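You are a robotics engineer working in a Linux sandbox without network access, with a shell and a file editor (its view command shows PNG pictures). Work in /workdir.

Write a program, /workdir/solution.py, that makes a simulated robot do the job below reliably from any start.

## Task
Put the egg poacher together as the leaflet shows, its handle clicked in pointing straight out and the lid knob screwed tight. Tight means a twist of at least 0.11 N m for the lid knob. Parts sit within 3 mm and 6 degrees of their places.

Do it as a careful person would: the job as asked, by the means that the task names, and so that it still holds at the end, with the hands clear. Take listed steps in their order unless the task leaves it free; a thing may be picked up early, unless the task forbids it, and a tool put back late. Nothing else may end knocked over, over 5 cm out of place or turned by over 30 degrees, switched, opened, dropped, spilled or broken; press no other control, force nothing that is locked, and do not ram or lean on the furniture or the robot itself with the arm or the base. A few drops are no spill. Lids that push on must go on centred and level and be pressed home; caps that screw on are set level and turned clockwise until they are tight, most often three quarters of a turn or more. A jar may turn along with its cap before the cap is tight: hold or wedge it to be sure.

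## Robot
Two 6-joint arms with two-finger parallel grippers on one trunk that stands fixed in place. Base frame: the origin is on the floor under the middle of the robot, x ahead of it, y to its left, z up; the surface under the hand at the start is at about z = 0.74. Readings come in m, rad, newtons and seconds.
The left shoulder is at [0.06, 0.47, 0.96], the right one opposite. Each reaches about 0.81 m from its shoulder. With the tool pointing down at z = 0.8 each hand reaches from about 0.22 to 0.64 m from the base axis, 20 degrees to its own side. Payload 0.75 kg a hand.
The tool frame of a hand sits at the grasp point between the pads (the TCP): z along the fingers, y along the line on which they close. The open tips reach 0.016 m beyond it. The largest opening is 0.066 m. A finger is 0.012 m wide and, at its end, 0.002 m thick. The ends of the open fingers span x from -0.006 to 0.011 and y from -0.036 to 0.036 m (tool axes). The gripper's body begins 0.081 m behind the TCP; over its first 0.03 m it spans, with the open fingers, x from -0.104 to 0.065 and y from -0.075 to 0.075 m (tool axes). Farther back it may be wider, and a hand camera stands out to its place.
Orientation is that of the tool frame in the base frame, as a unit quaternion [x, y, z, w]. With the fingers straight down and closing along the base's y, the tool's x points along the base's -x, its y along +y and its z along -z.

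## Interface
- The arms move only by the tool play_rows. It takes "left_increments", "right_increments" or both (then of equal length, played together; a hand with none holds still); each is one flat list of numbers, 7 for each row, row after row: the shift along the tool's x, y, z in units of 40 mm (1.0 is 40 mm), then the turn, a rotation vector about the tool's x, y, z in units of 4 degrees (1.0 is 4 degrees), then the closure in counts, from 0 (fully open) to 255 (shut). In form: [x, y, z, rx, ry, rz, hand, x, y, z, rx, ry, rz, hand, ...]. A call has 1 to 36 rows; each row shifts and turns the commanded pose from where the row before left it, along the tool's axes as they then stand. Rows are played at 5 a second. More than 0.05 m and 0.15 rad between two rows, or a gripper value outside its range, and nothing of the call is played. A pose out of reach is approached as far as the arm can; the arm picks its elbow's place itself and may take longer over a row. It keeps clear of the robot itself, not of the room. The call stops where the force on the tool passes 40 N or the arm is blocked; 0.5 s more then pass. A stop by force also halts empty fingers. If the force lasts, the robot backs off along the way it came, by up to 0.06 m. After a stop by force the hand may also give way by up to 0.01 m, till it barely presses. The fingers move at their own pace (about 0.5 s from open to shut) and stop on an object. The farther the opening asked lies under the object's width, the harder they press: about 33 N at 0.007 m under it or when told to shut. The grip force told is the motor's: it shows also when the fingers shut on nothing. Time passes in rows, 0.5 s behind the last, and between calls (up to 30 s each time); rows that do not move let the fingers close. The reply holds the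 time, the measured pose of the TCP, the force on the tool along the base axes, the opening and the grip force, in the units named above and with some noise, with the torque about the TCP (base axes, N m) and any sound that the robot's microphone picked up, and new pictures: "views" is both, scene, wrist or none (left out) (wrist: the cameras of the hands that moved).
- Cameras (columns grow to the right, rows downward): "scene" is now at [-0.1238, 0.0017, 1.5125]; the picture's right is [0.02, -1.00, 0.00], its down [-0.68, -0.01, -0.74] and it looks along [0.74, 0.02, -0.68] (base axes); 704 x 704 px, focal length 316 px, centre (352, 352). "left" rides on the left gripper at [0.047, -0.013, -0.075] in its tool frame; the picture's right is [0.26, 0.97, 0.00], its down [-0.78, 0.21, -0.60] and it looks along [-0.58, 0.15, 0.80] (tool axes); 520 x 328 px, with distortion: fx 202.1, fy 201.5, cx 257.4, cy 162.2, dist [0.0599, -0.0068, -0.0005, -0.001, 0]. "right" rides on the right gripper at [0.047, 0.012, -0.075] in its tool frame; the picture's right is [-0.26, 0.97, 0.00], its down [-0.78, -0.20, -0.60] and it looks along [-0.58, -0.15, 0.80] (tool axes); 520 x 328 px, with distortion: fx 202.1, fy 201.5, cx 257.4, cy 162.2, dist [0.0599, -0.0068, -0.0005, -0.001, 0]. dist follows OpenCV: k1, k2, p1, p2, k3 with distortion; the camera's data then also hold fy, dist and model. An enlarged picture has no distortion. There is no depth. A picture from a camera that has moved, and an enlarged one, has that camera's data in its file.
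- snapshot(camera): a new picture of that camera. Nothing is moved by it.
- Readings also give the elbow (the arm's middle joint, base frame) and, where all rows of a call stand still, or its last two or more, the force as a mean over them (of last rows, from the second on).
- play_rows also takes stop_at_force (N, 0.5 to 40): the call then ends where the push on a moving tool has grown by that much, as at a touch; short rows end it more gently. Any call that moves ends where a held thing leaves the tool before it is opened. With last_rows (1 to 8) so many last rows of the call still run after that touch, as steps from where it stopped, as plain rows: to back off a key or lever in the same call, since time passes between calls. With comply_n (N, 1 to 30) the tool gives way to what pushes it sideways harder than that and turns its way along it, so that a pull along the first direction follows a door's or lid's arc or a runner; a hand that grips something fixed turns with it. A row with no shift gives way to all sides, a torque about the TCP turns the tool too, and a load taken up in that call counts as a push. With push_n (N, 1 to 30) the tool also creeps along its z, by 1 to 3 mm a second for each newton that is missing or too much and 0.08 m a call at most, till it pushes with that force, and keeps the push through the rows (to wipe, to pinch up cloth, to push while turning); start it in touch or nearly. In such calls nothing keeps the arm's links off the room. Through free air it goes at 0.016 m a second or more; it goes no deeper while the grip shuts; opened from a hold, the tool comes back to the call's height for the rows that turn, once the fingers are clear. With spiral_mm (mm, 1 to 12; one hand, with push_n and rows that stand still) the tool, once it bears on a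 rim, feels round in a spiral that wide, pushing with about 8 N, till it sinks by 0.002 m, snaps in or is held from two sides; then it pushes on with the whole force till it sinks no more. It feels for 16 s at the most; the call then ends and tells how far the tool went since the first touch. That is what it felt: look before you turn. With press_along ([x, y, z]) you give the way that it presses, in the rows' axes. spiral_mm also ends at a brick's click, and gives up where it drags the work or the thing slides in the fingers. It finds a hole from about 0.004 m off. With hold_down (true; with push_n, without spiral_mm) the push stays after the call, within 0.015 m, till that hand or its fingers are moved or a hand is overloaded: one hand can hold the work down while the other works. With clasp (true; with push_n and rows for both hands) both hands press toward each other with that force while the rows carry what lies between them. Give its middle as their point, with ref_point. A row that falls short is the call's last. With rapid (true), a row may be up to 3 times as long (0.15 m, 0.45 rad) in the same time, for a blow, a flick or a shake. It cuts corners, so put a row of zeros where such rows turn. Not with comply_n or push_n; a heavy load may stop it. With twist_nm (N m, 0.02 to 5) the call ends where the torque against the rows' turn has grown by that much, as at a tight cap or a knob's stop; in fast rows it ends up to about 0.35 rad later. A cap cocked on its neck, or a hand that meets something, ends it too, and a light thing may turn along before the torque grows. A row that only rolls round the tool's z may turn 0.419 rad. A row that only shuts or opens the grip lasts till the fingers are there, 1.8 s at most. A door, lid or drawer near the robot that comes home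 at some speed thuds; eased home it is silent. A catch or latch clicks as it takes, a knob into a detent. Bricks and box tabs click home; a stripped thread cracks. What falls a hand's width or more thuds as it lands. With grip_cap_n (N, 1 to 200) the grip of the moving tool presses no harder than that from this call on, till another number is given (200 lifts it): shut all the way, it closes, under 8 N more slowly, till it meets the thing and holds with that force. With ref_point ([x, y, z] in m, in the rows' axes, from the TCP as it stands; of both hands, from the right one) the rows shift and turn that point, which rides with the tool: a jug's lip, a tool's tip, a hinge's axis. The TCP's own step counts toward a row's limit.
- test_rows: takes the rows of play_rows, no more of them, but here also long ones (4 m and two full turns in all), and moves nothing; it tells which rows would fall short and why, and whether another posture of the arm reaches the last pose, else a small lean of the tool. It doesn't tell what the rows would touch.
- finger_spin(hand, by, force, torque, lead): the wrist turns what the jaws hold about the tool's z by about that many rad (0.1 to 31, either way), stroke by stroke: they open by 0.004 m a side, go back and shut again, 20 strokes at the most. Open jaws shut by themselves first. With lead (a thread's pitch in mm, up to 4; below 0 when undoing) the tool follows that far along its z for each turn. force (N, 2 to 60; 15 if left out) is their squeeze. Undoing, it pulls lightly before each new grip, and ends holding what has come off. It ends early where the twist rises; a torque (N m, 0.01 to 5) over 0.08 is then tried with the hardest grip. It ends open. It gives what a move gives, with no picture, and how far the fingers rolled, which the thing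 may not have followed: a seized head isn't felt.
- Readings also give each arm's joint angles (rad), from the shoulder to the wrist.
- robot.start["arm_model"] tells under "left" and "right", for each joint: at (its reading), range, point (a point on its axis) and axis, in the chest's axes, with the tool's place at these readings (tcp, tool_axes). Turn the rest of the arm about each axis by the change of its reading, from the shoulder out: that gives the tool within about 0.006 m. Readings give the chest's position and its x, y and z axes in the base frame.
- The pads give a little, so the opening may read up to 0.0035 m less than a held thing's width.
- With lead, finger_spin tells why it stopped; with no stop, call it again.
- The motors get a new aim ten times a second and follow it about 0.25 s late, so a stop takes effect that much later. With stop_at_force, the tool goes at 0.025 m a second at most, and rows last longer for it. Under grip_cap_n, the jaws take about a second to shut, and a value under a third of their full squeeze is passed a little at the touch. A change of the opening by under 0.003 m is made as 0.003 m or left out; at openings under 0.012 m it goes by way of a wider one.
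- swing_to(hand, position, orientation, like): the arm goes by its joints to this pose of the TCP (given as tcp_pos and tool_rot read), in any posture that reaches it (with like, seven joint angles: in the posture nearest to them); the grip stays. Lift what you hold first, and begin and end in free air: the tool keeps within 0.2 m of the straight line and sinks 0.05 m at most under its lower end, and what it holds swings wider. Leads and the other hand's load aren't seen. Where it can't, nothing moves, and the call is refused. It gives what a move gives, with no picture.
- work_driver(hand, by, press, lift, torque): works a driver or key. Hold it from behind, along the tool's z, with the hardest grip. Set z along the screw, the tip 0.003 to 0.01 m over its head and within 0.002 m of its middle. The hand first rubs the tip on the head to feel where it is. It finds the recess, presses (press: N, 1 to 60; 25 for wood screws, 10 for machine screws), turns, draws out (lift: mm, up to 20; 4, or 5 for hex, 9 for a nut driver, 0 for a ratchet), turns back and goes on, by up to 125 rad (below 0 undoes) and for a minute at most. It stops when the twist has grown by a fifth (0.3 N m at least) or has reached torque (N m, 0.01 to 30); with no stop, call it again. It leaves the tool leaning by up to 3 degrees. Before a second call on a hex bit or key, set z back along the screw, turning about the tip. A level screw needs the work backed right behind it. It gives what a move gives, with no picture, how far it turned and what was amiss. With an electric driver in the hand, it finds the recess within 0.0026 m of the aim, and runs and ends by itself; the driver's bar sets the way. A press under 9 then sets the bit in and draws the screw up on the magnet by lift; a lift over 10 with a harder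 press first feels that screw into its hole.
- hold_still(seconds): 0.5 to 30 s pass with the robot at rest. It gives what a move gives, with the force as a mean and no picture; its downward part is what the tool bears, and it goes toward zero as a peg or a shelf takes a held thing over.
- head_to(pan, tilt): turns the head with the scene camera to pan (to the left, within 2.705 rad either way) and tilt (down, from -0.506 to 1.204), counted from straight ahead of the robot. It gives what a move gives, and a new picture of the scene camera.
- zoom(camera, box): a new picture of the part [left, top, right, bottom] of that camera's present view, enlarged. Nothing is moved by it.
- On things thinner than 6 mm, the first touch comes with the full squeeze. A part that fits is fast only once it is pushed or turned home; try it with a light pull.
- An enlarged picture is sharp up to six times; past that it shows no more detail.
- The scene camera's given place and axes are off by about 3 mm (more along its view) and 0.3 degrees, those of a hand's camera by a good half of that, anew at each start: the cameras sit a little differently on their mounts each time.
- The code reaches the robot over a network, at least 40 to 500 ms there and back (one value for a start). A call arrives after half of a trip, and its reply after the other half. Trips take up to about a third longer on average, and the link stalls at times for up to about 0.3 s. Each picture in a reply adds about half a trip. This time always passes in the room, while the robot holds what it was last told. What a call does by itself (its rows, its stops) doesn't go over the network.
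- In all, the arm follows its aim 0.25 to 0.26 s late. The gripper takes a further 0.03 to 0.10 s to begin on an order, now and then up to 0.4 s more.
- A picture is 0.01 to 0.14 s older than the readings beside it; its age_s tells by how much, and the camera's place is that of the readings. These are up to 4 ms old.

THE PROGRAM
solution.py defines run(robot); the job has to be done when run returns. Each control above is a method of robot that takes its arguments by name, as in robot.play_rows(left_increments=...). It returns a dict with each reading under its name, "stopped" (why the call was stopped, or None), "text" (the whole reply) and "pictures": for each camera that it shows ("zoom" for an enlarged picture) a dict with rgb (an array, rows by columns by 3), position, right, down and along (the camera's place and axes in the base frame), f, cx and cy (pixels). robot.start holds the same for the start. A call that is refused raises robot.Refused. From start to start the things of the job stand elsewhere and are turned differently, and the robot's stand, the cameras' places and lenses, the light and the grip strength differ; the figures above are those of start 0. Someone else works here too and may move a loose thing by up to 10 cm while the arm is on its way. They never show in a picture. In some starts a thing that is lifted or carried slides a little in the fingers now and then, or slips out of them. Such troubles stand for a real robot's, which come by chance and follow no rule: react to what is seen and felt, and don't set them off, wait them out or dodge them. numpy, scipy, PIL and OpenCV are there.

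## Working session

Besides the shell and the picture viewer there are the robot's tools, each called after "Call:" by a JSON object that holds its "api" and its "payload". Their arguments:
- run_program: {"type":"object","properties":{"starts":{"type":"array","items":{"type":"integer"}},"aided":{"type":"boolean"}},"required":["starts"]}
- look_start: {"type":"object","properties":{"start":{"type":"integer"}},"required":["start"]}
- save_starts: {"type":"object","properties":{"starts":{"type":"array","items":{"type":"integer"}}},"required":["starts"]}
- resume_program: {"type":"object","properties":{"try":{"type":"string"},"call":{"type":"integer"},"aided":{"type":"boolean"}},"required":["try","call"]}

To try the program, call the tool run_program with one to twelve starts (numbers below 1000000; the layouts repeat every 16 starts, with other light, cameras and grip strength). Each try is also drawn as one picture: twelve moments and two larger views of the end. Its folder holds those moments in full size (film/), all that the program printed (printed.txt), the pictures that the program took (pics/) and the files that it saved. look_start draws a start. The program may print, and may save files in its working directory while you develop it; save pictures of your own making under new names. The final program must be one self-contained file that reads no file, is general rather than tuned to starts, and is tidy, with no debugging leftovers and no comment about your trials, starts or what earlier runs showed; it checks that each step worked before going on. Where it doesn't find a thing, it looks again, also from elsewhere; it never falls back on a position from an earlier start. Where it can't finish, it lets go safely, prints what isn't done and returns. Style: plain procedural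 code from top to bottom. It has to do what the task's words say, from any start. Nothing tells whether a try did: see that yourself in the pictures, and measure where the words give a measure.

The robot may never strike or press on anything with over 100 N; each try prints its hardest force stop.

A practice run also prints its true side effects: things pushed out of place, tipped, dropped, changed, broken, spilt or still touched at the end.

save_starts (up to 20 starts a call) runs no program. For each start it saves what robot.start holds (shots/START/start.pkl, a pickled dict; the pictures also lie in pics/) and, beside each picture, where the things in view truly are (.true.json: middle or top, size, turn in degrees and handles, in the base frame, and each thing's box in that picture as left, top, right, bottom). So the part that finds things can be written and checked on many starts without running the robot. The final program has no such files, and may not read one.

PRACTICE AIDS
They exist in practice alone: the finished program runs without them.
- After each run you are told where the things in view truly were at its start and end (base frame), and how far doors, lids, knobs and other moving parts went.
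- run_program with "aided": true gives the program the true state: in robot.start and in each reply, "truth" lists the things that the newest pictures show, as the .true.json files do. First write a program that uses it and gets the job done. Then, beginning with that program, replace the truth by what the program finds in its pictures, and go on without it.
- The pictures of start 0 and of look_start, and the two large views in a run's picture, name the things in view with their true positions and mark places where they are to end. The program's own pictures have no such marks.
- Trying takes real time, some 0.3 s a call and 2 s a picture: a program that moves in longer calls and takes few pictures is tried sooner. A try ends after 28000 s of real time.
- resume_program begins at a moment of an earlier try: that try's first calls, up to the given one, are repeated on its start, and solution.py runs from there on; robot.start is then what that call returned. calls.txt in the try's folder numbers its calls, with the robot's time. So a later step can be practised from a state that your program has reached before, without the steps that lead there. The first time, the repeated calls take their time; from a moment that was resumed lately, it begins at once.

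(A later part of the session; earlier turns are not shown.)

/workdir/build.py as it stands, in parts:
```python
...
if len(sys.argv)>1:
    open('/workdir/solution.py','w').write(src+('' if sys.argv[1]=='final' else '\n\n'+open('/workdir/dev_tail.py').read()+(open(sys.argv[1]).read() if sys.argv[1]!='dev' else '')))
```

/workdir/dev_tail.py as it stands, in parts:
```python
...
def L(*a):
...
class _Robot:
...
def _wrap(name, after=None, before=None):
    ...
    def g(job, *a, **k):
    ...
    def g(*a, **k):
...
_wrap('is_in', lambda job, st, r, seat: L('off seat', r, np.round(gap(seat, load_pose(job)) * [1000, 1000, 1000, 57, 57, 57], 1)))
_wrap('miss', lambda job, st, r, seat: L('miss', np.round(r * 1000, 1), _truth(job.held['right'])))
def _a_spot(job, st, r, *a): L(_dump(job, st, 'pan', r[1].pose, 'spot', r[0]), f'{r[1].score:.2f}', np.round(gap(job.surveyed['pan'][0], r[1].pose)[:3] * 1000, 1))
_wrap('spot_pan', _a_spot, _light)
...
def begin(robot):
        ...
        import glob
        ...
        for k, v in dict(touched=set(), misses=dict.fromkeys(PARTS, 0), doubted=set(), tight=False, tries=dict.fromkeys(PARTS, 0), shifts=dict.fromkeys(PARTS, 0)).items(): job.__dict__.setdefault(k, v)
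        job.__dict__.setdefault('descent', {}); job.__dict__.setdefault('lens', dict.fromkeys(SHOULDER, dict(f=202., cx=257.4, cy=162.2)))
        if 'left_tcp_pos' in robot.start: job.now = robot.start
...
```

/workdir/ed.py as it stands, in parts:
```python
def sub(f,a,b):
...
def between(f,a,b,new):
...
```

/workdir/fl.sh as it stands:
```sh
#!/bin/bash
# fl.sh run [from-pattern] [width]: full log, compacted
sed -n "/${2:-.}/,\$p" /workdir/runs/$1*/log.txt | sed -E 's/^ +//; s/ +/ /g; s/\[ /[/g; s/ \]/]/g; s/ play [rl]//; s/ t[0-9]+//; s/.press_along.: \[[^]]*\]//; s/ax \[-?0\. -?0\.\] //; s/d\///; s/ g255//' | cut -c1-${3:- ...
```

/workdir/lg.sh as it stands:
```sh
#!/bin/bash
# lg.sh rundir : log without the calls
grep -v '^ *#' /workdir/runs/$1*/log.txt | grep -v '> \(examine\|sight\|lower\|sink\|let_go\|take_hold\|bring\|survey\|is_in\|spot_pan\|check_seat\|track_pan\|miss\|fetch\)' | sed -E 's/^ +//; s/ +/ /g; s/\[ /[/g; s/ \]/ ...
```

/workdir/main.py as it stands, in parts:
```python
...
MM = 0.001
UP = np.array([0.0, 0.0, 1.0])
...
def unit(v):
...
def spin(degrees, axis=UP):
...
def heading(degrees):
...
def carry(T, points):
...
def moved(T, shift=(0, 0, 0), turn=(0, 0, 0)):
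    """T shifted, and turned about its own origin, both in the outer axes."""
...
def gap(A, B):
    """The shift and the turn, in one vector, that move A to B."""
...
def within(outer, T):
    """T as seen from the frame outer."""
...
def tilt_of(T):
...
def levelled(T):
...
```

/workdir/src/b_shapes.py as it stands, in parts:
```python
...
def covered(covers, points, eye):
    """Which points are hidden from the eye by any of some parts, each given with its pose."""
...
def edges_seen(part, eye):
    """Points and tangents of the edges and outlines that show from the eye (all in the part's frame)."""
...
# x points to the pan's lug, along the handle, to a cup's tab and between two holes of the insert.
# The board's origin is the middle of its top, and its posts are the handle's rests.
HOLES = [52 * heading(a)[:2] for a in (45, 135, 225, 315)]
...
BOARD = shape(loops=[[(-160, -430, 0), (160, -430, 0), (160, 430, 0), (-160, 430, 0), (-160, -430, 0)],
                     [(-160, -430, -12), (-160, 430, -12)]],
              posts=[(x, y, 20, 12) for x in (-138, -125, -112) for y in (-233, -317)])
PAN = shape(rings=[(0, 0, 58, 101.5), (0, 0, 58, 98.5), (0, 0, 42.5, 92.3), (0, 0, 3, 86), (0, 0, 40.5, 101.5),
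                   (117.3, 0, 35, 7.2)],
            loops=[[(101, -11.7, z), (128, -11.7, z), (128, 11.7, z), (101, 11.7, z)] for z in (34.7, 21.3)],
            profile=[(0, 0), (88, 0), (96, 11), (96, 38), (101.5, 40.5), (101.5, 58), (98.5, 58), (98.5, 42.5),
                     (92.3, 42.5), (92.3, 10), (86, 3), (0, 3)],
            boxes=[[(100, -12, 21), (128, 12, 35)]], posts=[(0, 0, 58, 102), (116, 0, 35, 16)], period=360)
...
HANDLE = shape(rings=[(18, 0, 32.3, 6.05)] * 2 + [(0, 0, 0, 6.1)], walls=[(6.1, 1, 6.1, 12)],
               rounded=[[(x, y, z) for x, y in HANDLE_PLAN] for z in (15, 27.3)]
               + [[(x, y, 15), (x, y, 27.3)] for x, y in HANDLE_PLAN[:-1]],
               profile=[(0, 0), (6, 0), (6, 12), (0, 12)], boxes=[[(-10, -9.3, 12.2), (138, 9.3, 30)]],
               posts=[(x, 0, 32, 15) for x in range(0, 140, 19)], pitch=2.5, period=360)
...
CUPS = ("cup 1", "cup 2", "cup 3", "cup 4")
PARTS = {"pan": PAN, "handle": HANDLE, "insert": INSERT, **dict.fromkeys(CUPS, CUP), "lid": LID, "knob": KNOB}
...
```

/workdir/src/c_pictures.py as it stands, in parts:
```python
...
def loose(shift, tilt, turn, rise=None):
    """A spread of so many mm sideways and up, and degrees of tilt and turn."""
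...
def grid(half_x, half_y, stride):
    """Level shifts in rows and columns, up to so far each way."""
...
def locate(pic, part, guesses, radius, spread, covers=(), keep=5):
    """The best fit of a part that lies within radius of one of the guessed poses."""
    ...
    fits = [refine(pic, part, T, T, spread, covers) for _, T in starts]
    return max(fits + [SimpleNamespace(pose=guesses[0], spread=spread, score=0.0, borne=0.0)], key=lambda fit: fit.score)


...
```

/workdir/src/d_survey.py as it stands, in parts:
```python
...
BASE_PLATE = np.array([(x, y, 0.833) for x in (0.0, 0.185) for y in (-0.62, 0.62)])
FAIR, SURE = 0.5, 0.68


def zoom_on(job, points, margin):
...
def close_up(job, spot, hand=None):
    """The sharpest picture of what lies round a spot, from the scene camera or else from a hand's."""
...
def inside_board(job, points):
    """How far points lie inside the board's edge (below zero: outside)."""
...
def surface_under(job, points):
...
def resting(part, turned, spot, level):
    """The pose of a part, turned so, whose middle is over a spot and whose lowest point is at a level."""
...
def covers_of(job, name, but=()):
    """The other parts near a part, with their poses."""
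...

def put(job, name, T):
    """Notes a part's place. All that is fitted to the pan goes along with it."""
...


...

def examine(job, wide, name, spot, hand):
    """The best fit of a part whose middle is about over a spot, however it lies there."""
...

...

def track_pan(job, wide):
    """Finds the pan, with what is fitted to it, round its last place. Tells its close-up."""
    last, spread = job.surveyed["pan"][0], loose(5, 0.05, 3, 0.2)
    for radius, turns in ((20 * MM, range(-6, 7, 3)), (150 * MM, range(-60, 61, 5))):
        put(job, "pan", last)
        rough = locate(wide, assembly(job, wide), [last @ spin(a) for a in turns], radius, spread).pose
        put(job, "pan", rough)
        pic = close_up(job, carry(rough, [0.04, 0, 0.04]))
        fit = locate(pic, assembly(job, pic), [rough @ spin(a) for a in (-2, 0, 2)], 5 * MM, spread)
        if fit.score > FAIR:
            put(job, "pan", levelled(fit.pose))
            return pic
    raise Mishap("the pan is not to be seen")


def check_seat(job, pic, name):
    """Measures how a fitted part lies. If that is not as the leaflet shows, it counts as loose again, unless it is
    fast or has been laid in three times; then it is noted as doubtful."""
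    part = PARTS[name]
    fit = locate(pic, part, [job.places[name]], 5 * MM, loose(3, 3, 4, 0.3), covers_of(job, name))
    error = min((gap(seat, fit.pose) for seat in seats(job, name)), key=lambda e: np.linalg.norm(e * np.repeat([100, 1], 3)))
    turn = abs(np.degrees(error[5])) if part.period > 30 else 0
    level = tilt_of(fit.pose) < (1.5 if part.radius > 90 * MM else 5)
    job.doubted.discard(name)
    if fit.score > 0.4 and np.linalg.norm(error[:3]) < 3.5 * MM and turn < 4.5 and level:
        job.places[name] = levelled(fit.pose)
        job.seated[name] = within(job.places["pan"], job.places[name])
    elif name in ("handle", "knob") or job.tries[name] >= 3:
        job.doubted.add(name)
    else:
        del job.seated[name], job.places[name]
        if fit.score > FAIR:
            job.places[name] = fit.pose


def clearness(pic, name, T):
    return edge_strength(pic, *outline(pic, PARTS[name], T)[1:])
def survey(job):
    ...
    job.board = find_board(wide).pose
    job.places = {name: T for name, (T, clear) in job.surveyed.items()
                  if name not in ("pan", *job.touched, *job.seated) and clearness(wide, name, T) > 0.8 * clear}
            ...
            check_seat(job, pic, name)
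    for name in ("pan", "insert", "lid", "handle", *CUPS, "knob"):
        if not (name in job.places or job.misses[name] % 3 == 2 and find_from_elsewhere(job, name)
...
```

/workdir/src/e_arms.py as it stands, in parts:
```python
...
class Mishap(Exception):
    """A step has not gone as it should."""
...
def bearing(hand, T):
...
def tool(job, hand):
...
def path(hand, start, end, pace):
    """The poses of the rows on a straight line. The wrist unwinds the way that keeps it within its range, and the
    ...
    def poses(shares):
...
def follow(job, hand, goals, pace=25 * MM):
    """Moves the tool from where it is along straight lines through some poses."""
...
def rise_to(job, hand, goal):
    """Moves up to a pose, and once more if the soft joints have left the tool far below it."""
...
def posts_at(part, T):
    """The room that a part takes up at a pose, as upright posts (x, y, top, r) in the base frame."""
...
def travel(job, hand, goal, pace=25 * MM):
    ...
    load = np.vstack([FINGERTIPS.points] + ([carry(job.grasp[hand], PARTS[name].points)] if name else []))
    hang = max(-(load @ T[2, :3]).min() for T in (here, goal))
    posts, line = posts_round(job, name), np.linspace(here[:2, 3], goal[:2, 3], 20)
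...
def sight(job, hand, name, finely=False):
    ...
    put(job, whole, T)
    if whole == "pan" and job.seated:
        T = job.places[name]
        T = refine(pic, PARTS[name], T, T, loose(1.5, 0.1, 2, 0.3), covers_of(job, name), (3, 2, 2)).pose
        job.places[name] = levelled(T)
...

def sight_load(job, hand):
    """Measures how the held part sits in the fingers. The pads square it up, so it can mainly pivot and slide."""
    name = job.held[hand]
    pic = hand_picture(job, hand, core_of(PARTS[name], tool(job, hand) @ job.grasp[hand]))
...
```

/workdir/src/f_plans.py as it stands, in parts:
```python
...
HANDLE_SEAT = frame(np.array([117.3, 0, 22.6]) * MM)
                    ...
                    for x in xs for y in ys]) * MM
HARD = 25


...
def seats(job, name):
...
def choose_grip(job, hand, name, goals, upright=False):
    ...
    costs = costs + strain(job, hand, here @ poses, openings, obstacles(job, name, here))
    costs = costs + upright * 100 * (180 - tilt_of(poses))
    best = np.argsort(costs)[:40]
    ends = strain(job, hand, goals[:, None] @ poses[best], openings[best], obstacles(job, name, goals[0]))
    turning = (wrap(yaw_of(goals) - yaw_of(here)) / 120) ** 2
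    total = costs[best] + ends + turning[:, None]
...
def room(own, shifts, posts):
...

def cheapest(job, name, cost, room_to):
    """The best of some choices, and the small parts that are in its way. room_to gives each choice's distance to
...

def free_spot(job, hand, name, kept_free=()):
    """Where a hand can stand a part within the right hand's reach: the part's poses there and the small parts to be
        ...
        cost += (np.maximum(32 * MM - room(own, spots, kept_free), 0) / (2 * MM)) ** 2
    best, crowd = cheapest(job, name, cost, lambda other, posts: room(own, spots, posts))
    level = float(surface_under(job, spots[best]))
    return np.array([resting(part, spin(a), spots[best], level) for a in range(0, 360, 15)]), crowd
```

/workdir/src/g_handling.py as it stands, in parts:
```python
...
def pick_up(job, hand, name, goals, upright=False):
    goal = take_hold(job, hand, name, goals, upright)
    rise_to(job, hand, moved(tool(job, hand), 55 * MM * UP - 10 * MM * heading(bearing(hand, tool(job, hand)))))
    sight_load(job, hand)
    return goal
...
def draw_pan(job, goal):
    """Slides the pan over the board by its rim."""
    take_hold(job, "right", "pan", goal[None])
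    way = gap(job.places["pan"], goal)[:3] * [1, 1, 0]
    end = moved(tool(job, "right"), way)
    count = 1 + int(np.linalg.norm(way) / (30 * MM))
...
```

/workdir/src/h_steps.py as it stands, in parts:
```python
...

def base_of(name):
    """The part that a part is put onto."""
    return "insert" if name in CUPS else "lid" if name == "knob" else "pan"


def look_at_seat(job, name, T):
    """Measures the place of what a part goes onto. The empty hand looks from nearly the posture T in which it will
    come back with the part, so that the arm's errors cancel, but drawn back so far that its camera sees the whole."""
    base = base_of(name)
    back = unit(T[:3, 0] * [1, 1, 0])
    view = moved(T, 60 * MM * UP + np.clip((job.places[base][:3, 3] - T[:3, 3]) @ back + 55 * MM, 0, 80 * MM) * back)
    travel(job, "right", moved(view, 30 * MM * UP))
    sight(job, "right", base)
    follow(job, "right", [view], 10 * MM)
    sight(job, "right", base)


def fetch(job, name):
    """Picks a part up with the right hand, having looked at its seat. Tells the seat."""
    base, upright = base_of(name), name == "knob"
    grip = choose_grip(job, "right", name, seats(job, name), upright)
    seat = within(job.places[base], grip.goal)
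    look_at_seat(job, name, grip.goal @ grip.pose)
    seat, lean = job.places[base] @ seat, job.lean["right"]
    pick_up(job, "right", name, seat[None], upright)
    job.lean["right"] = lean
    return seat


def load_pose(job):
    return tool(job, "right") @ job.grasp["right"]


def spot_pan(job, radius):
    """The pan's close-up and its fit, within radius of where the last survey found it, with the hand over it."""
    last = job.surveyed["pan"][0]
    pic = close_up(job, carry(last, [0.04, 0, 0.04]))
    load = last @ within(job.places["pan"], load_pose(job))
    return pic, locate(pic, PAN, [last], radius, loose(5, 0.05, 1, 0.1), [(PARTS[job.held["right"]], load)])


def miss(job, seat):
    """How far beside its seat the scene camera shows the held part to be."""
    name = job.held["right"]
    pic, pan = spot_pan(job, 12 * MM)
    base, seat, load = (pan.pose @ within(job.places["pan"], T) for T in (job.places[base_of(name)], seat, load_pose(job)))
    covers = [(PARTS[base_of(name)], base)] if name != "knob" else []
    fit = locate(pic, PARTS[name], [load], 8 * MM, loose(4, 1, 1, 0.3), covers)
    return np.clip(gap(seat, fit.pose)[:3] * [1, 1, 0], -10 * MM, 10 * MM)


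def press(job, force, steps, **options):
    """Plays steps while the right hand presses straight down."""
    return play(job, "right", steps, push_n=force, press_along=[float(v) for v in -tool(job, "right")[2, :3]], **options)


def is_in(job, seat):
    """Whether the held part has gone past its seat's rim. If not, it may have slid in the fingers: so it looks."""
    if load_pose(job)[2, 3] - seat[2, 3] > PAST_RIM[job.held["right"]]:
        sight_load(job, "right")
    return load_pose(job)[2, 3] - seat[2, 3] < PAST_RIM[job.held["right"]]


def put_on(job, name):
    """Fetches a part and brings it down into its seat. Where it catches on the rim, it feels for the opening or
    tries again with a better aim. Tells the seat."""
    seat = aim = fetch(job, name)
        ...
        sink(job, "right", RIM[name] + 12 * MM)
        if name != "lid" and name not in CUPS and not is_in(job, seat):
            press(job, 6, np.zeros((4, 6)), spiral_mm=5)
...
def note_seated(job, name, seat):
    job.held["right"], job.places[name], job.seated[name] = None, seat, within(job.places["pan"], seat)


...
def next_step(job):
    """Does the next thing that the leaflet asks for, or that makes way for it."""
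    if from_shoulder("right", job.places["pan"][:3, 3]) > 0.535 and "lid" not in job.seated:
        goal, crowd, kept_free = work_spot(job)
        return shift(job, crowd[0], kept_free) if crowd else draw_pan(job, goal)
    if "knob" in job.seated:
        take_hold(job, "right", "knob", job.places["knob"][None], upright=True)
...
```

View /workdir/runs/024_start9/film/05_455s.png

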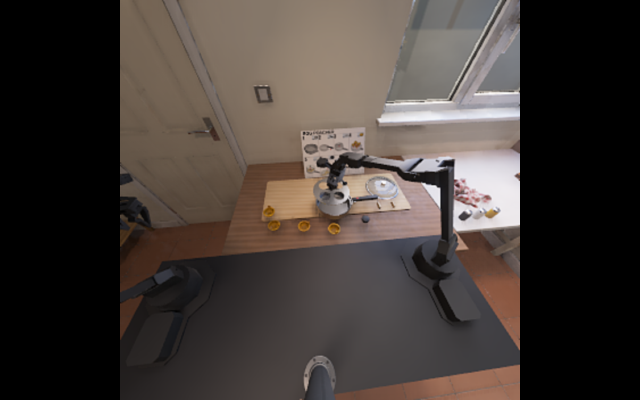

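```bash
cd /workdir && cat t6.py; for s in 8 5 4 1; do ./fl.sh 024_start$s 'draw_pan' 170 | grep -m1 -A30 'draw_pan' | grep 'draw_pan\|see_pan\|short' | head -4;  ./fl.sh 024_start$s 'draw_pan' 170 | grep -m1 -B1 -A6 'op [0-9]\.' | cut -c1-150; ./lg.sh 024_start$s | grep exam_pan | head -3; done
```

```text
from dv import *
import json,glob
# plan-only simulation from the true layouts
def layout(s):
    P={}; k=0; ts={}
    for f in glob.glob(f'shots/{s}/pics/*.true.json'):
        d=json.load(open(f)); d=d if isinstance(d,list) else d.get('things',d)
        for t in d: ts[(t['name'],tuple(t['centre']))]=t
    for t in ts.values():
        n=t['name'].split()[-1]
        if n=='cup': k+=1; n=f'cup {k}'
        if n in PARTS and n!='pan': P[n]=resting(PARTS[n],spin(t['yaw']),t['centre'],t['centre'][2]-t['size'][2]/2)
    h=carry(P['handle'],HANDLE.middle); b=np.array([h[0]+.125,h[1]+.268,.752]); P['pan']=frame(b+[.04,.045,0])@spin(-90)
    return frame(b),P
if __name__=='__main__':
  for s in range(16):
    board,P=layout(s); t0=time.time()
    job=SimpleNamespace(board=board,places=P,seated={},lean={'left':np.zeros(2),'right':np.zeros(2)}); log=[]
    def shift(n,keep=()):
        best=None
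        for h in('right','left'):
            G,cr=free_spot(job,h,n,keep); g=choose_grip(job,h,n,G)
            if best is None or g.cost<best[1].cost: best=(h,g,cr)
        h,g,cr=best
        if cr: return shift(cr[0],posts_at(PARTS[n],g.goal))
        log.append(f"{n[0]+n[-1]}>{h[0]}({g.goal[0,3]:.2f},{g.goal[1,3]:.2f})c{g.cost:.0f}"); P[n]=g.goal
    for _ in range(6):
        T,cr,keep=work_spot(job)
        if not cr: break
        shift(cr[0],keep)
    g=choose_grip(job,'right','pan',T[None]); log.append(f"PAN({T[0,3]:.3f},{T[1,3]:.3f})r{from_shoulder('right',T[:3,3]):.3f}c{g.cost:.0f}"); P['pan']=T
    for st in ('handle','insert',*['cup']*4,'lid','knob'):
        for _ in range(5):
            gs={n:choose_grip(job,'right',n,seats(job,n),n=='knob') for n in P if n.startswith(st) and n not in job.seated}
            if not gs: break
            n=min(gs,key=lambda n:gs[n].cost); g=gs[n]
            if g.cost<HARD:
                P[n]=g.goal; job.seated[n]=within(P['pan'],g.goal); log.append(f"{n[0]+n[-1]}:{g.cost:.0f}/t{180-tilt_of(g.pose):.0f}"+('T' if abs(g.width-.016)<1e-4 else '')); break
            shift(n)
    print(s,' '.join(log),f'{time.time()-t0:.0f}s')
> draw_pan [477.2 -154.9 757.2] yaw -88.9 ax [0. 0.]
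016_see_pan score 0.74 [594.1 -30.2 753.] yaw -88.8 moved [4.9 -3.3 -4.2] [0. 0. 0.] lean [-0.3 -1.7]
017_see_pan score 0.66 [593.7 -26.6 749.1] yaw -88.9 moved [-0.4 3.6 -3.9] [0. 0. -0.1] lean [0.1 -1.4]
short [0.1 0.1 0.5]
short [-0.9 -0.1 -0.3]
#142 n4 d[0. 0. 0.] -> [444.5 160.1 797.9] yaw 19.5 ax [-0.4 -1.8] F[1.1 -1.2 6.1] M[0.05 0.11 -0.03] op 2.3 
#143 n7 d[-6.8 5.3 55.2] -> [434.4 169.1 838.4] yaw 20.1 ax [0.7 -2.8] F[3.4 -4. -4.] M[-0.09 -0.17 0.01] op 2.3 
#144 n3 d[2.2 -2.6 14.5] -> [435.5 167.9 850.3] yaw 19.7 ax [-0.1 -2.1] F[1.7 -0.5 -3.2] M[-0.1 -0.11 0.02] op 2.3 
> sight_load left
029_load_cup3 score 0.85 grasp changed [0. 0.2 -0.1] [0. -0.1 0.]
> set_down left [298. 20. 740.] yaw 75.0 ax [0. 0.]
#146 n11 d[-156.7 -75.8 -11.7] -> [311. 38.6 854.7] yaw -15.8 ax [-2.2 -1.1] F[-2.7 3. 0.9] M[0.14 0.11 0.] op 2.3 
001_exam_pan score 0.67 [589.3 -26.9 757.1] yaw -88.9 0.67
014_exam_pan score 0.68 [589.2 -26.9 757.2] yaw -88.9 0.68
018_exam_pan score 0.65 [469.3 -139.5 757.1] yaw -78.1 0.64
> draw_pan [523.5 -284.9 757.5] yaw -88.1 ax [0. 0.]
016_see_pan score 0.68 [641.5 -177.9 750.] yaw -88.6 moved [-2.1 -1.1 -7.5] [0. 0. -0.6] lean [-0.1 -0.9]
017_see_pan score 0.61 [642.1 -179.5 749.5] yaw -88.6 moved [0.6 -1.5 -0.5] [0. 0. -0.] lean [-0. -1.5]
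short [-0.2 -0. 0.6]
short [-0.2 -0. 0.6]
#66 n4 d[0. 0. 0.] -> [582.5 -259.6 812.6] yaw -39.0 ax [0.7 -1.2] F[-4. -2.1 4.8] M[-0.15 -0.13 -0.01] op 3.4 
#67 n5 d[-19.8 -17.5 -0.3] -> [564.5 -270.2 812.4] yaw -39.3 ax [0. -1.6] F[13.7 6.4 5.5] M[-0.18 0.46 -0.07] op 3.5 
#68 n6 d[-21.1 -24.9 0.3] -> [541.6 -291.2 812.6] yaw -38.3 ax [0.5 -1.3] F[12. 6.8 4.8] M[-0.24 0.24 0.07] op 3.4 
#69 n5 d[-18.6 -20.9 0.1] -> [523.5 -310.5 812.1] yaw -39.4 ax [0.8 -1.1] F[10.4 6.7 4.4] M[-0.06 0.35 0.01] op 3.4 
#70 n5 d[-20.1 -19.2 0.6] -> [503.1 -331.5 812.4] yaw -39.8 ax [1.1 -1.1] F[9.9 6.4 3.1] M[0.04 0.35 -0.07] op 3.4 
#71 n5 d[-19.4 -15.9 0.1] -> [484.3 -349.8 812.3] yaw -39.9 ax [0.2 -0.8] F[10.4 4.5 3.] M[0.01 0.44 -0.07] op 3.4 
#72 n5 d[-20.3 -15.3 0.3] -> [464.4 -365.9 812.4] yaw -39.5 ax [0.2 -0.8] F[10.4 5.3 1.5] M[-0.09 0.31 -0.06] op 3.4 
001_exam_pan score 0.66 [642.9 -176.8 758.1] yaw -88.1 0.66
014_exam_pan score 0.66 [643.5 -176.9 757.5] yaw -88.1 0.66
018_exam_pan score 0.62 [524.2 -287.2 758.] yaw -89.2 0.62
> draw_pan [501.2 -245.9 757.5] yaw -89.1 ax [0. 0.]
010_see_pan score 0.65 [592.8 -129.3 749.5] yaw -89.1 moved [3.6 -7.4 -8.] [0. 0. -0.1] lean [-0.2 0.7]
011_see_pan score 0.61 [592.8 -128.6 750.1] yaw -89.1 moved [0. 0.7 0.6] [0. 0. -0.] lean [-0.2 0.8]
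short [-1.3 -1.7 -3.3]
short [0.5 -0.5 0.]
#38 n4 d[0. 0. 0.] -> [494.3 -108.4 812.2] yaw 83.0 ax [-0.2 0.9] F[2.9 2.8 3.6] M[-0.19 0.15 0.29] op 3.4 
#39 n5 d[-18.4 -23.4 -0.3] -> [474.6 -126.6 812.5] yaw 82.9 ax [-0.5 0.4] F[10.7 9.9 3.2] M[-0.29 0.26 0.25] op 3.4 
#40 n6 d[-16.4 -29.1 -0.1] -> [454.4 -151.4 812.2] yaw 84.2 ax [0. 0.8] F[9.4 9.3 2.3] M[-0.19 0.16 0.28] op 3.4 
#41 n5 d[-15.1 -27.4 0.2] -> [436.4 -176.7 810.] yaw 83.7 ax [0.1 1.2] F[7.6 8.8 1.] M[0.06 0.13 0.26] op 3.4 
#42 n5 d[-15.4 -25.6 2.3] -> [419.4 -203.4 809.8] yaw 83.5 ax [0.2 1.3] F[6.9 8.3 -0.1] M[-0.02 0.05 0.36] op 3.5 
#43 n5 d[-16.8 -22.4 2.3] -> [401.6 -227.5 809.8] yaw 83.1 ax [0. 0.8] F[5.7 6.9 -2.] M[-0.01 0.12 0.41] op 3.5 
> let_go right
001_exam_pan score 0.70 [589.2 -121.9 757.5] yaw -89.1 0.70
013_exam_pan score 0.70 [498. -243.5 756.5] yaw -90.5 0.70
> draw_pan [475. -147. 750.5] yaw -89.1 ax [0. 0.]
017_see_pan score 0.59 [590.4 -26.8 750.2] yaw -89.1 moved [-0.6 -3.8 -0.3] [0. 0. -0.] lean [-0.5 -0.5]
018_see_pan score 0.65 [590.5 -27.2 746.9] yaw -89.1 moved [0. -0.4 -3.3] [0. 0. -0.] lean [0.2 -0.5]
short [0.5 -0.1 0.9]
short [-0.7 -0. 0.1]
#96 n4 d[0. 0. 0.] -> [394.1 -67.9 814.1] yaw 48.0 ax [0.3 -0.2] F[0.4 2.2 7.2] M[-0.2 0.19 -0.25] op 4.0 
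#97 n2 d[1.5 -5.2 -0.] -> [394. -68.2 814.] yaw 48.1 ax [-0. -0.8] F[5.6 8.2 7.5] M[-0.2 0.15 -0.18] op 4.0 
> let_go right
#98 n2 d[0. 0. 5.] -> [393.1 -69.5 814.2] yaw 48.3 ax [0.2 -0.5] F[4.5 8.1 0.9] M[0.26 -0.19 -0.14] op 4.0 
#99 n4 d[0. 0. 0.] g178 -> [392.4 -70.1 814.5] yaw 48.5 ax [0.4 -0.2] F[-4.3 -4.1 -0.5] M[0.05 -0.12 0.02] op 19.9 
#100 n9 d[6.1 7.4 68.9] g178 -> [396.5 -71.4 868.1] yaw 48.7 ax [1.3 1.] F[0.5 0. -4.3] M[0.16 -0.06 0.] op 19.9 
> survey
/workdir/runs/024_start1/log.txt: 001_exam_pan score 0.68 [591. -23. 750.5] yaw -89.1 0.68
/workdir/runs/024_start1/log.txt: 015_exam_pan score 0.68 [591. -23. 750.5] yaw -89.1 0.68
/workdir/runs/024_start1/log.txt: 019_exam_pan score 0.69 [472.5 -129.2 749.5] yaw -80.8 0.69
```

```bash
cd /workdir
cat > /tmp/e1.py <<'E'
import sys; sys.path.insert(0,'/workdir')
from ed import *
# shapes
sub('src/b_shapes.py',"# The board's origin is the middle of its top, and its posts are the handle's rests.",
    "# The board's origin is the middle of its top; its posts are the handle's rests and the leaflet's foot behind it.")
sub('src/b_shapes.py',"posts=[(x, y, 20, 12) for x in (-138, -125, -112) for y in (-233, -317)])",
    "posts=[(x, y, 20, 12) for x in (-138, -125, -112) for y in (-233, -317)]\n              + [(220, y, 20, 30) for y in range(-210, 211, 42)])")
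sub('src/c_pictures.py',"""    return max(fits + [SimpleNamespace(pose=guesses[0], spread=spread, score=0.0, borne=0.0)], key=lambda fit: fit.score)""",
"""    fits.append(SimpleNamespace(pose=guesses[0], spread=spread, score=0.0, borne=0.0))
    return max(fits, key=lambda fit: fit.score)""")
# survey
between('src/d_survey.py','def put(job','def examine(','''def base_of(name):
    """The part that a part is put onto."""
    return "insert" if name in CUPS else "lid" if name == "knob" else "pan"


def put(job, name, T):
    """Notes a part's place. All that is fitted to it goes along with it."""
    for other in job.seated:
        if base_of(other) == name:
            put(job, other, T @ within(job.places[name], job.places[other]))
    job.places[name] = T


def assembly(job, pic, only=PARTS):
    """The pan and all that is fitted to it as one shape, made of the edges that show from a picture's camera."""
    eye = carry(np.linalg.inv(job.places["pan"]), pic["position"])
    members = {name: within(job.places["pan"], job.places[name]) for name in ("pan", *job.seated)}
    edges = []
    for name, seat in members.items():
        if name in only:
            points, tangents = edges_seen(PARTS[name], carry(np.linalg.inv(seat), eye))
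            points, tangents = carry(seat, points), tangents @ seat[:3, :3].T
            covers = [(PARTS[other], T) for other, T in members.items() if other != name]
            edges.append(np.c_[points, tangents][~covered(covers, points, eye)])
    return SimpleNamespace(**{**vars(PAN), "sharp": np.vstack(edges), "solid": np.zeros(1), "boxes": []})


def single_out(job, pic, name):
    """Measures the pan, with its handle, or a part in it by itself, for they have some play in each other.
    Tells the fit's score."""
    part, covers = (assembly(job, pic, RIGID), ()) if name == "pan" else (PARTS[name], covers_of(job, name))
    guesses = [job.places[name] @ spin(a) for a in (-2, 0, 2)]
    fit = locate(pic, part, guesses, 5 * MM, loose(3, 0.1, 2, 0.3), covers)
    if fit.score > FAIR:
        put(job, name, levelled(fit.pose))
    return fit.score


''')
sub('src/d_survey.py','FAIR, SURE = 0.5, 0.68\n','FAIR, SURE = 0.5, 0.68\nRIGID = ("pan", "handle")\n')
between('src/d_survey.py','def track_pan(','def clearness(','''def track_pan(job, wide):
    """Finds the pan, with what is fitted to it, round its last place. Tells its close-up."""
    last, spread = job.surveyed["pan"][0], loose(5, 0.05, 3, 0.2)
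    for radius, turns in ((20 * MM, range(-6, 7, 3)), (150 * MM, range(-60, 61, 5))):
        put(job, "pan", last)
        put(job, "pan", locate(wide, assembly(job, wide), [last @ spin(a) for a in turns], radius, spread).pose)
        pic = close_up(job, carry(job.places["pan"], [0.04, 0, 0.04]))
        if single_out(job, pic, "pan") > FAIR:
            return pic
    raise Mishap("the pan is not to be seen")


def check_seat(job, pic, name):
    """Measures how a fitted part lies. If that is not as the leaflet shows, it counts as loose again, unless it is
    fast or has been laid in three times; then it is noted as doubtful."""
    part, T = PARTS[name], job.places[name]
    big = part.radius > 90 * MM
    guesses = [T] + [T @ spin(3.5 if big else 12, heading(a)) for a in range(0, 360, 45)]
    fit = locate(pic, part, guesses, 8 * MM, loose(3, 3, 4, 0.3), covers_of(job, name), 9)
    error = min((gap(seat, fit.pose) for seat in seats(job, name)), key=lambda e: 100 * np.hypot(*e[:2]) + abs(e[5]))
    turn = abs(np.degrees(error[5])) if part.period > 30 else 0
    job.doubted.discard(name)
    if fit.score > FAIR and np.hypot(*error[:2]) < 3 * MM and turn < 4.5 and tilt_of(fit.pose) < (1.5 if big else 5):
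        put(job, name, levelled(fit.pose))
    elif name in ("handle", "knob") or job.tries[name] >= 3:
        job.doubted.add(name)
    else:
        job.seated.remove(name)
        del job.places[name]
        if fit.score > FAIR:
            job.places[name] = fit.pose


''')
between('src/d_survey.py','    job.places = {name: T for name, (T, clear)','    for name in ("pan", "insert", "lid", "handle", *CUPS','''    fitted = {name: job.places[name] for name in ("pan", *job.seated) if job.seated}
    job.places = {name: T for name, (T, clear) in job.surveyed.items()
                  if name != "pan" and name not in job.touched and clearness(wide, name, T) > 0.8 * clear} | fitted
    if job.seated:
        pic, last = track_pan(job, wide), job.seated[-1]
        if last != "handle" and base_of(last) != "pan":
            single_out(job, pic, base_of(last))
        for name in [name for name in job.seated if PARTS[name] is PARTS[last]]:
            check_seat(job, pic, name)
''')
sub('src/d_survey.py','if last != "handle" and base_of(last) != "pan":','if base_of(last) != "pan":')
# arms
between('src/e_arms.py','''    if whole == "pan" and job.seated:\n        T = job.places[name]''','\n\ndef sight_load','''    if whole == "pan" and job.seated:
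        single_out(job, pic, name)
''')
sub('src/e_arms.py',"hang = max(-(load @ T[2, :3]).min() for T in (here, goal))","hang = max(-(load @ T[2, :3]).min() for T in (here, *path(hand, here, goal, pace)))")
# plans
sub('src/f_plans.py','''    costs = costs + upright * 100 * (180 - tilt_of(poses))
''','''    costs = costs + upright * 100 * (180 - tilt_of(poses))
    if name == "pan":
        costs = costs - 4 * unit(poses[:, :2, 3]) @ unit(within(here, goals[0])[:2, 3])
''')
between('src/f_plans.py','def cheapest(','def free_spot(','''def crowding(job, name, room_to):
    """What the things round about add to the cost of some choices, and for each part whether it is to be cleared
    away for them. room_to gives each choice's distance to the posts of a thing."""
    cost, in_the_way = 1000 * (room_to("board", posts_at(BOARD, job.board)) < 8 * MM), {}
    for other, T in job.places.items():
        if other != name and not (name == "pan" and other in job.seated):
            small = PARTS[other].radius < 50 * MM and other not in job.seated
            clearing = 5 if small and PARTS[name].radius > 50 * MM else 25 if name == "pan" else np.inf
            wanted = (30 if name != "pan" else 24 if small else 14) * MM
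            tight = (np.maximum(wanted - room_to(other, posts_at(PARTS[other], T)), 0) / (2 * MM)) ** 2
            cost, in_the_way[other] = cost + np.minimum(tight, clearing), tight > clearing
    return cost, in_the_way


def work_spot(job):
    """Where on the board the right hand can work on the pan from above: the pan's pose there, the parts to be
    cleared away first, and the room to be kept free for it. It stays where it is unless much is gained."""
    pan = job.places["pan"]
    shifts = grid(0.25, 0.25, 4 * MM).reshape(-1, 3)
    far, way = from_shoulder("right", pan[:3, 3] + shifts), np.linalg.norm(shifts, axis=1)
    fit = (inside_board(job, pan[:3, 3] + shifts) > 72 * MM) & (far < 0.56) & (way > 15 * MM) | (way == 0)
    shifts, far, way = shifts[fit], far[fit], way[fit]
    body, handle = posts_at(PAN, pan), posts_at(HANDLE, pan @ HANDLE_SEAT)

    def room_to(other, posts):
        passing = np.min([room(body, share * shifts, posts) for share in (0.25, 0.5, 0.75, 1)], axis=0)
        passing[way == 0] = 1
        if other in ("board", "handle"):
            return passing
        return np.minimum(passing, room(handle, shifts, posts) - (other == "lid") * 8 * MM)

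    cost, in_the_way = crowding(job, "pan", room_to)
    drawing = (way > 0) * (10 + 15 * bool(job.seated) + 5 * job.shifts["pan"])
    best = np.argmin(cost + (np.maximum(far - 0.495, 0) / 0.012) ** 2 + 20 * way + drawing)
    shift = np.r_[shifts[best], 0]
    kept_free = np.vstack([body + share * shift for share in (0, 0.5, 1)] + [handle + shift])
    return moved(pan, shifts[best]), [other for other in in_the_way if in_the_way[other][best]], kept_free


''')
sub('src/f_plans.py','''    best, crowd = cheapest(job, name, cost, lambda other, posts: room(own, spots, posts))
    level = float(surface_under(job, spots[best]))
    return np.array([resting(part, spin(a), spots[best], level) for a in range(0, 360, 15)]), crowd
''','''    tight, in_the_way = crowding(job, name, lambda other, posts: room(own, spots, posts))
    best = np.argmin(cost + tight)
    level = float(surface_under(job, spots[best]))
    goals = np.array([resting(part, spin(a), spots[best], level) for a in range(0, 360, 15)])
    return goals, [other for other in in_the_way if in_the_way[other][best]]
''')
sub('src/f_plans.py','HARD = 25\n','')
# handling
sub('src/g_handling.py','''    rise_to(job, hand, moved(tool(job, hand), 55 * MM * UP - 10 * MM * heading(bearing(hand, tool(job, hand)))))
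''','''    T = tool(job, hand)
    outward = heading(bearing(hand, T))
    follow(job, hand, [moved(T, 35 * MM * UP + 4 * MM * outward)], 10 * MM)
    rise_to(job, hand, moved(T, 60 * MM * UP - 4 * MM * outward))
''')
# steps
between('src/h_steps.py','def base_of(','def look_at_seat','')
between('src/h_steps.py','def spot_pan(','def press(','''def spot_pan(job, radius):
    """The pan's close-up and its fit, within radius of where the last survey found it, and the pose that the held
    part would have in that picture if the arm were true."""
    last = job.surveyed["pan"][0]
    pic = close_up(job, carry(last, [0.04, 0, 0.04]))
    load = last @ within(job.places["pan"], load_pose(job))
    covers = [(PARTS[job.held["right"]], load)]
    return pic, locate(pic, assembly(job, pic, RIGID), [last], radius, loose(5, 0.05, 2, 0.1), covers), load


def miss(job, seat):
    """How far beside its seat the scene camera shows the held part to be as it rests on the seat's rim."""
    name = job.held["right"]
    pic, pan, load = spot_pan(job, 20 * MM)
    base, seat = (pan.pose @ within(job.places["pan"], T) for T in (job.places[base_of(name)], seat))
    load[2, 3] = min(load[2, 3], seat[2, 3] + RIM[name])
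    covers = [(PARTS[base_of(name)], base)] if name != "knob" else []
    fit = locate(pic, PARTS[name], [load], 8 * MM, loose(4, 1, 1, 0.3), covers)
    return np.clip(gap(seat, fit.pose)[:3] * [1, 1, 0], -20 * MM, 20 * MM)


''')
between('src/h_steps.py','def is_in(','def put_on(','''def is_in(job, seat):
    """Whether the held part has gone past its seat's rim all round. It may have slid in the fingers, so it looks."""
    name = job.held["right"]
    if name in ("insert", "lid") or load_pose(job)[2, 3] - seat[2, 3] > PAST_RIM[name]:
        sight_load(job, "right")
    cocked = name in ("insert", "lid") and tilt_of(load_pose(job)) > (2.5 if name == "lid" else 6)
    return load_pose(job)[2, 3] - seat[2, 3] < PAST_RIM[name] and not cocked


''')
sub('src/h_steps.py','if name != "lid" and name not in CUPS and not is_in(job, seat):','if name in ("handle", "knob") and not is_in(job, seat):')
sub('src/h_steps.py','''    job.held["right"], job.places[name], job.seated[name] = None, seat, within(job.places["pan"], seat)
''','''    job.held["right"], job.places[name] = None, seat
    job.seated.append(name)
''')
between('src/h_steps.py','''    if from_shoulder("right", job.places["pan"][:3, 3]) > 0.535''','''    if "knob" in job.seated:''','''    too_far = from_shoulder("right", job.places["pan"][:3, 3]) > 0.565
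    if too_far and job.seated[-1:] == ["lid"]:
        return shift(job, job.seated.pop())
    if not job.seated or too_far and "lid" not in job.seated:
        goal, crowd, kept_free = work_spot(job)
        if crowd:
            return shift(job, crowd[0], kept_free)
        if gap(job.places["pan"], goal)[:3].any():
            return draw_pan(job, goal)
''')
sub('src/g_handling.py','''    take_hold(job, "right", "pan", goal[None])
''','''    take_hold(job, "right", "pan", goal[None])
    job.shifts["pan"] += 1
''')
sub('src/h_steps.py','seated={},','seated=[],')
sub('dev_tail.py',"job.__dict__.setdefault('descent', {});","job.seated = list(job.seated); job.__dict__.setdefault('descent', {});")
sub('dev_tail.py',"def _a_spot(job, st, r, *a): L(","def _a_spot(job, st, r, *a): r and L(")
sub('dev_tail.py',"_wrap('miss', lambda job, st, r, seat: L(","_wrap('single_out', lambda job, st, r, pic, name: L('single', name, f'{r:.2f}', np.round(gap(st, job.places[name]) * [1000, 1000, 1000, 57, 57, 57], 1)[[0, 1, 2, 5]]), lambda job, pic, name: job.places[name])\n_wrap('miss', lambda job, st, r, seat: r is None or L(")
sub('lg.sh','miss\\|fetch','miss\\|single_out\\|fetch')
sub('t6.py',"seated={},","seated=[],shifts={'pan':0},")
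sub('t6.py',"job.seated[n]=within(P['pan'],g.goal);","job.seated.append(n);")
sub('t6.py',"g.cost<HARD","g.cost<10*(1+_)")
E
python3 /tmp/e1.py && python3 build.py && python3 t6.py
```

```text
0 PAN(0.530,-0.243)r0.522c-3 he:5/t20 c1>l(0.30,-0.09)c1 it>l(0.49,0.00)c16 it:2/t20 c1:0/t0 c4:0/t0 c3:1/t0 c2>l(0.30,0.00)c0 c2:4/t10T ld:1/t15 kb:0/t0 1s
1 c4>r(0.35,-0.26)c0 PAN(0.470,-0.145)r0.523c-1 he:1/t0 it>l(0.48,0.08)c2 it:7/t35 c4:0/t0 c3:4/t10T c2>l(0.30,0.00)c0 c2:0/t0 c1>l(0.30,0.00)c0 c1:2/t0 ld:0/t0 kb:1/t0 1s
2 c3>r(0.30,-0.15)c0 kb>r(0.35,-0.28)c0 PAN(0.462,-0.171)r0.501c-3 he:0/t0 c4>l(0.30,-0.01)c0 it>l(0.44,0.06)c1 it:3/t25 c3:0/t0 c4:1/t0 c1>l(0.30,0.00)c0 c1:1/t0 c2>l(0.30,0.00)c0 c2:4/t10 ld:0/t0 kb:0/t0 1s
3 PAN(0.466,-0.183)r0.497c-3 he:0/t0 it>l(0.45,0.04)c2 it:2/t20 c4:1/t0 c3>l(0.30,0.00)c0 c3:0/t0 c2>l(0.30,0.00)c0 c2:0/t0 c1>l(0.30,0.00)c0 c1:3/t10 ld:2/t20 kb:0/t0 1s
4 PAN(0.506,-0.253)r0.496c-4 he:1/t0 it>l(0.50,0.07)c1 it:7/t35 c4:0/t0 c2:0/t0 c3:1/t5 c1>l(0.30,0.00)c0 c1:1/t0 ld:1/t15 kb:0/t0 1s
5 c4>r(0.35,-0.26)c0 PAN(0.512,-0.263)r0.497c-3 he:1/t0 c3>l(0.30,0.00)c0 it>l(0.49,0.00)c4 it:2/t20 c3:0/t0 c1:0/t0 c4:1/t0 c2>l(0.30,0.00)c0 c2:2/t5 ld:2/t20 kb:0/t0 1s
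6 c3>r(0.32,-0.20)c0 PAN(0.482,-0.153)r0.528c-1 he:0/t0 it>l(0.47,0.08)c1 it:5/t30 c3:0/t0 c4:1/t5 c2>l(0.30,0.00)c0 c2:1/t0 c1>l(0.30,0.00)c0 c1>r(0.30,-0.01)c0 c1:6/t15T ld:0/t5 kb:0/t0 1s
7 c4>l(0.30,-0.00)c0 kb>r(0.31,-0.17)c0 PAN(0.462,-0.128)r0.528c-1 he:0/t0 it>l(0.53,0.09)c1 it:13/t45 c4:1/t0 c3>l(0.30,0.00)c0 c3:1/t0 c2>l(0.30,0.00)c0 c2:1/t0 c1>l(0.30,0.00)c0 c1:6/t15T ld:0/t0 kb:0/t0 1s
8 c4>r(0.34,-0.04)c0 PAN(0.470,-0.145)r0.523c-1 he:1/t0 c1>l(0.30,-0.12)c2 it>l(0.49,0.08)c1 it:8/t40 c4:0/t0 c1:1/t0 c3:3/t20 c2>l(0.30,0.00)c0 c2:7/t10T ld:0/t0 kb:0/t0 1s
9 c4>r(0.30,-0.12)c0 PAN(0.462,-0.137)r0.522c-4 he:0/t0 it>l(0.52,0.08)c1 it:10/t45 c3:0/t0 c4:1/t0 c2>l(0.30,0.00)c0 c2:1/t0 c1>l(0.30,0.00)c0 c1:4/t10T ld:0/t0 kb:0/t0 1s
10 PAN(0.538,-0.255)r0.524c-3 he:6/t30 c4>r(0.34,-0.12)c0 it>l(0.50,0.03)c1 it:4/t25 c4:0/t0 c2:0/t0 c3>l(0.30,0.00)c0 c3:1/t0 c1>l(0.30,0.00)c0 c1:4/t10T ld:2/t20 kb:0/t0 1s
11 c3>r(0.30,-0.01)c0 PAN(0.486,-0.153)r0.531c-1 he:0/t0 it>l(0.50,0.08)c1 it:8/t35 c3:0/t0 c4:1/t0 c1:2/t15 c2>l(0.30,0.00)c0 c2>l(0.30,0.00)c0 c2>l(0.30,0.00)c0 c2:32/t20 ld:0/t5 kb:0/t0 1s
12 kb>r(0.31,-0.20)c0 PAN(0.466,-0.183)r0.497c-3 he:0/t0 c4>l(0.30,0.11)c0 it>l(0.51,0.04)c1 it:5/t30 c1:0/t0 c3:0/t0 c4:8/t25T c2>l(0.30,0.00)c0 c2:1/t0 ld:1/t15 kb:0/t0 1s
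13 kb>r(0.35,-0.08)c0 PAN(0.466,-0.183)r0.497c-3 he:0/t0 c2>l(0.30,0.09)c0 it>l(0.48,0.05)c1 it:5/t30 c3:0/t0 c4:0/t0 c2:1/t10 c1>l(0.30,0.00)c0 c1:2/t10 ld:0/t0 kb:0/t0 1s
14 c4>r(0.35,-0.31)c0 PAN(0.494,-0.228)r0.497c-4 he:0/t0 it>l(0.47,0.00)c1 it:1/t15 c4:0/t0 c3:1/t10 c2:3/t25 c1>l(0.30,0.00)c0 c1:1/t0 ld:0/t5 kb:0/t0 1s
15 c3>r(0.31,-0.12)c0 PAN(0.466,-0.183)r0.497c-3 he:0/t0 c2>l(0.30,-0.03)c0 it>l(0.48,0.04)c2 it:4/t25 c3:0/t0 c2:1/t0 c4:9/t30T c1>l(0.30,-0.03)c0 c1:3/t10 ld:0/t0 kb:3/t0 1s
```

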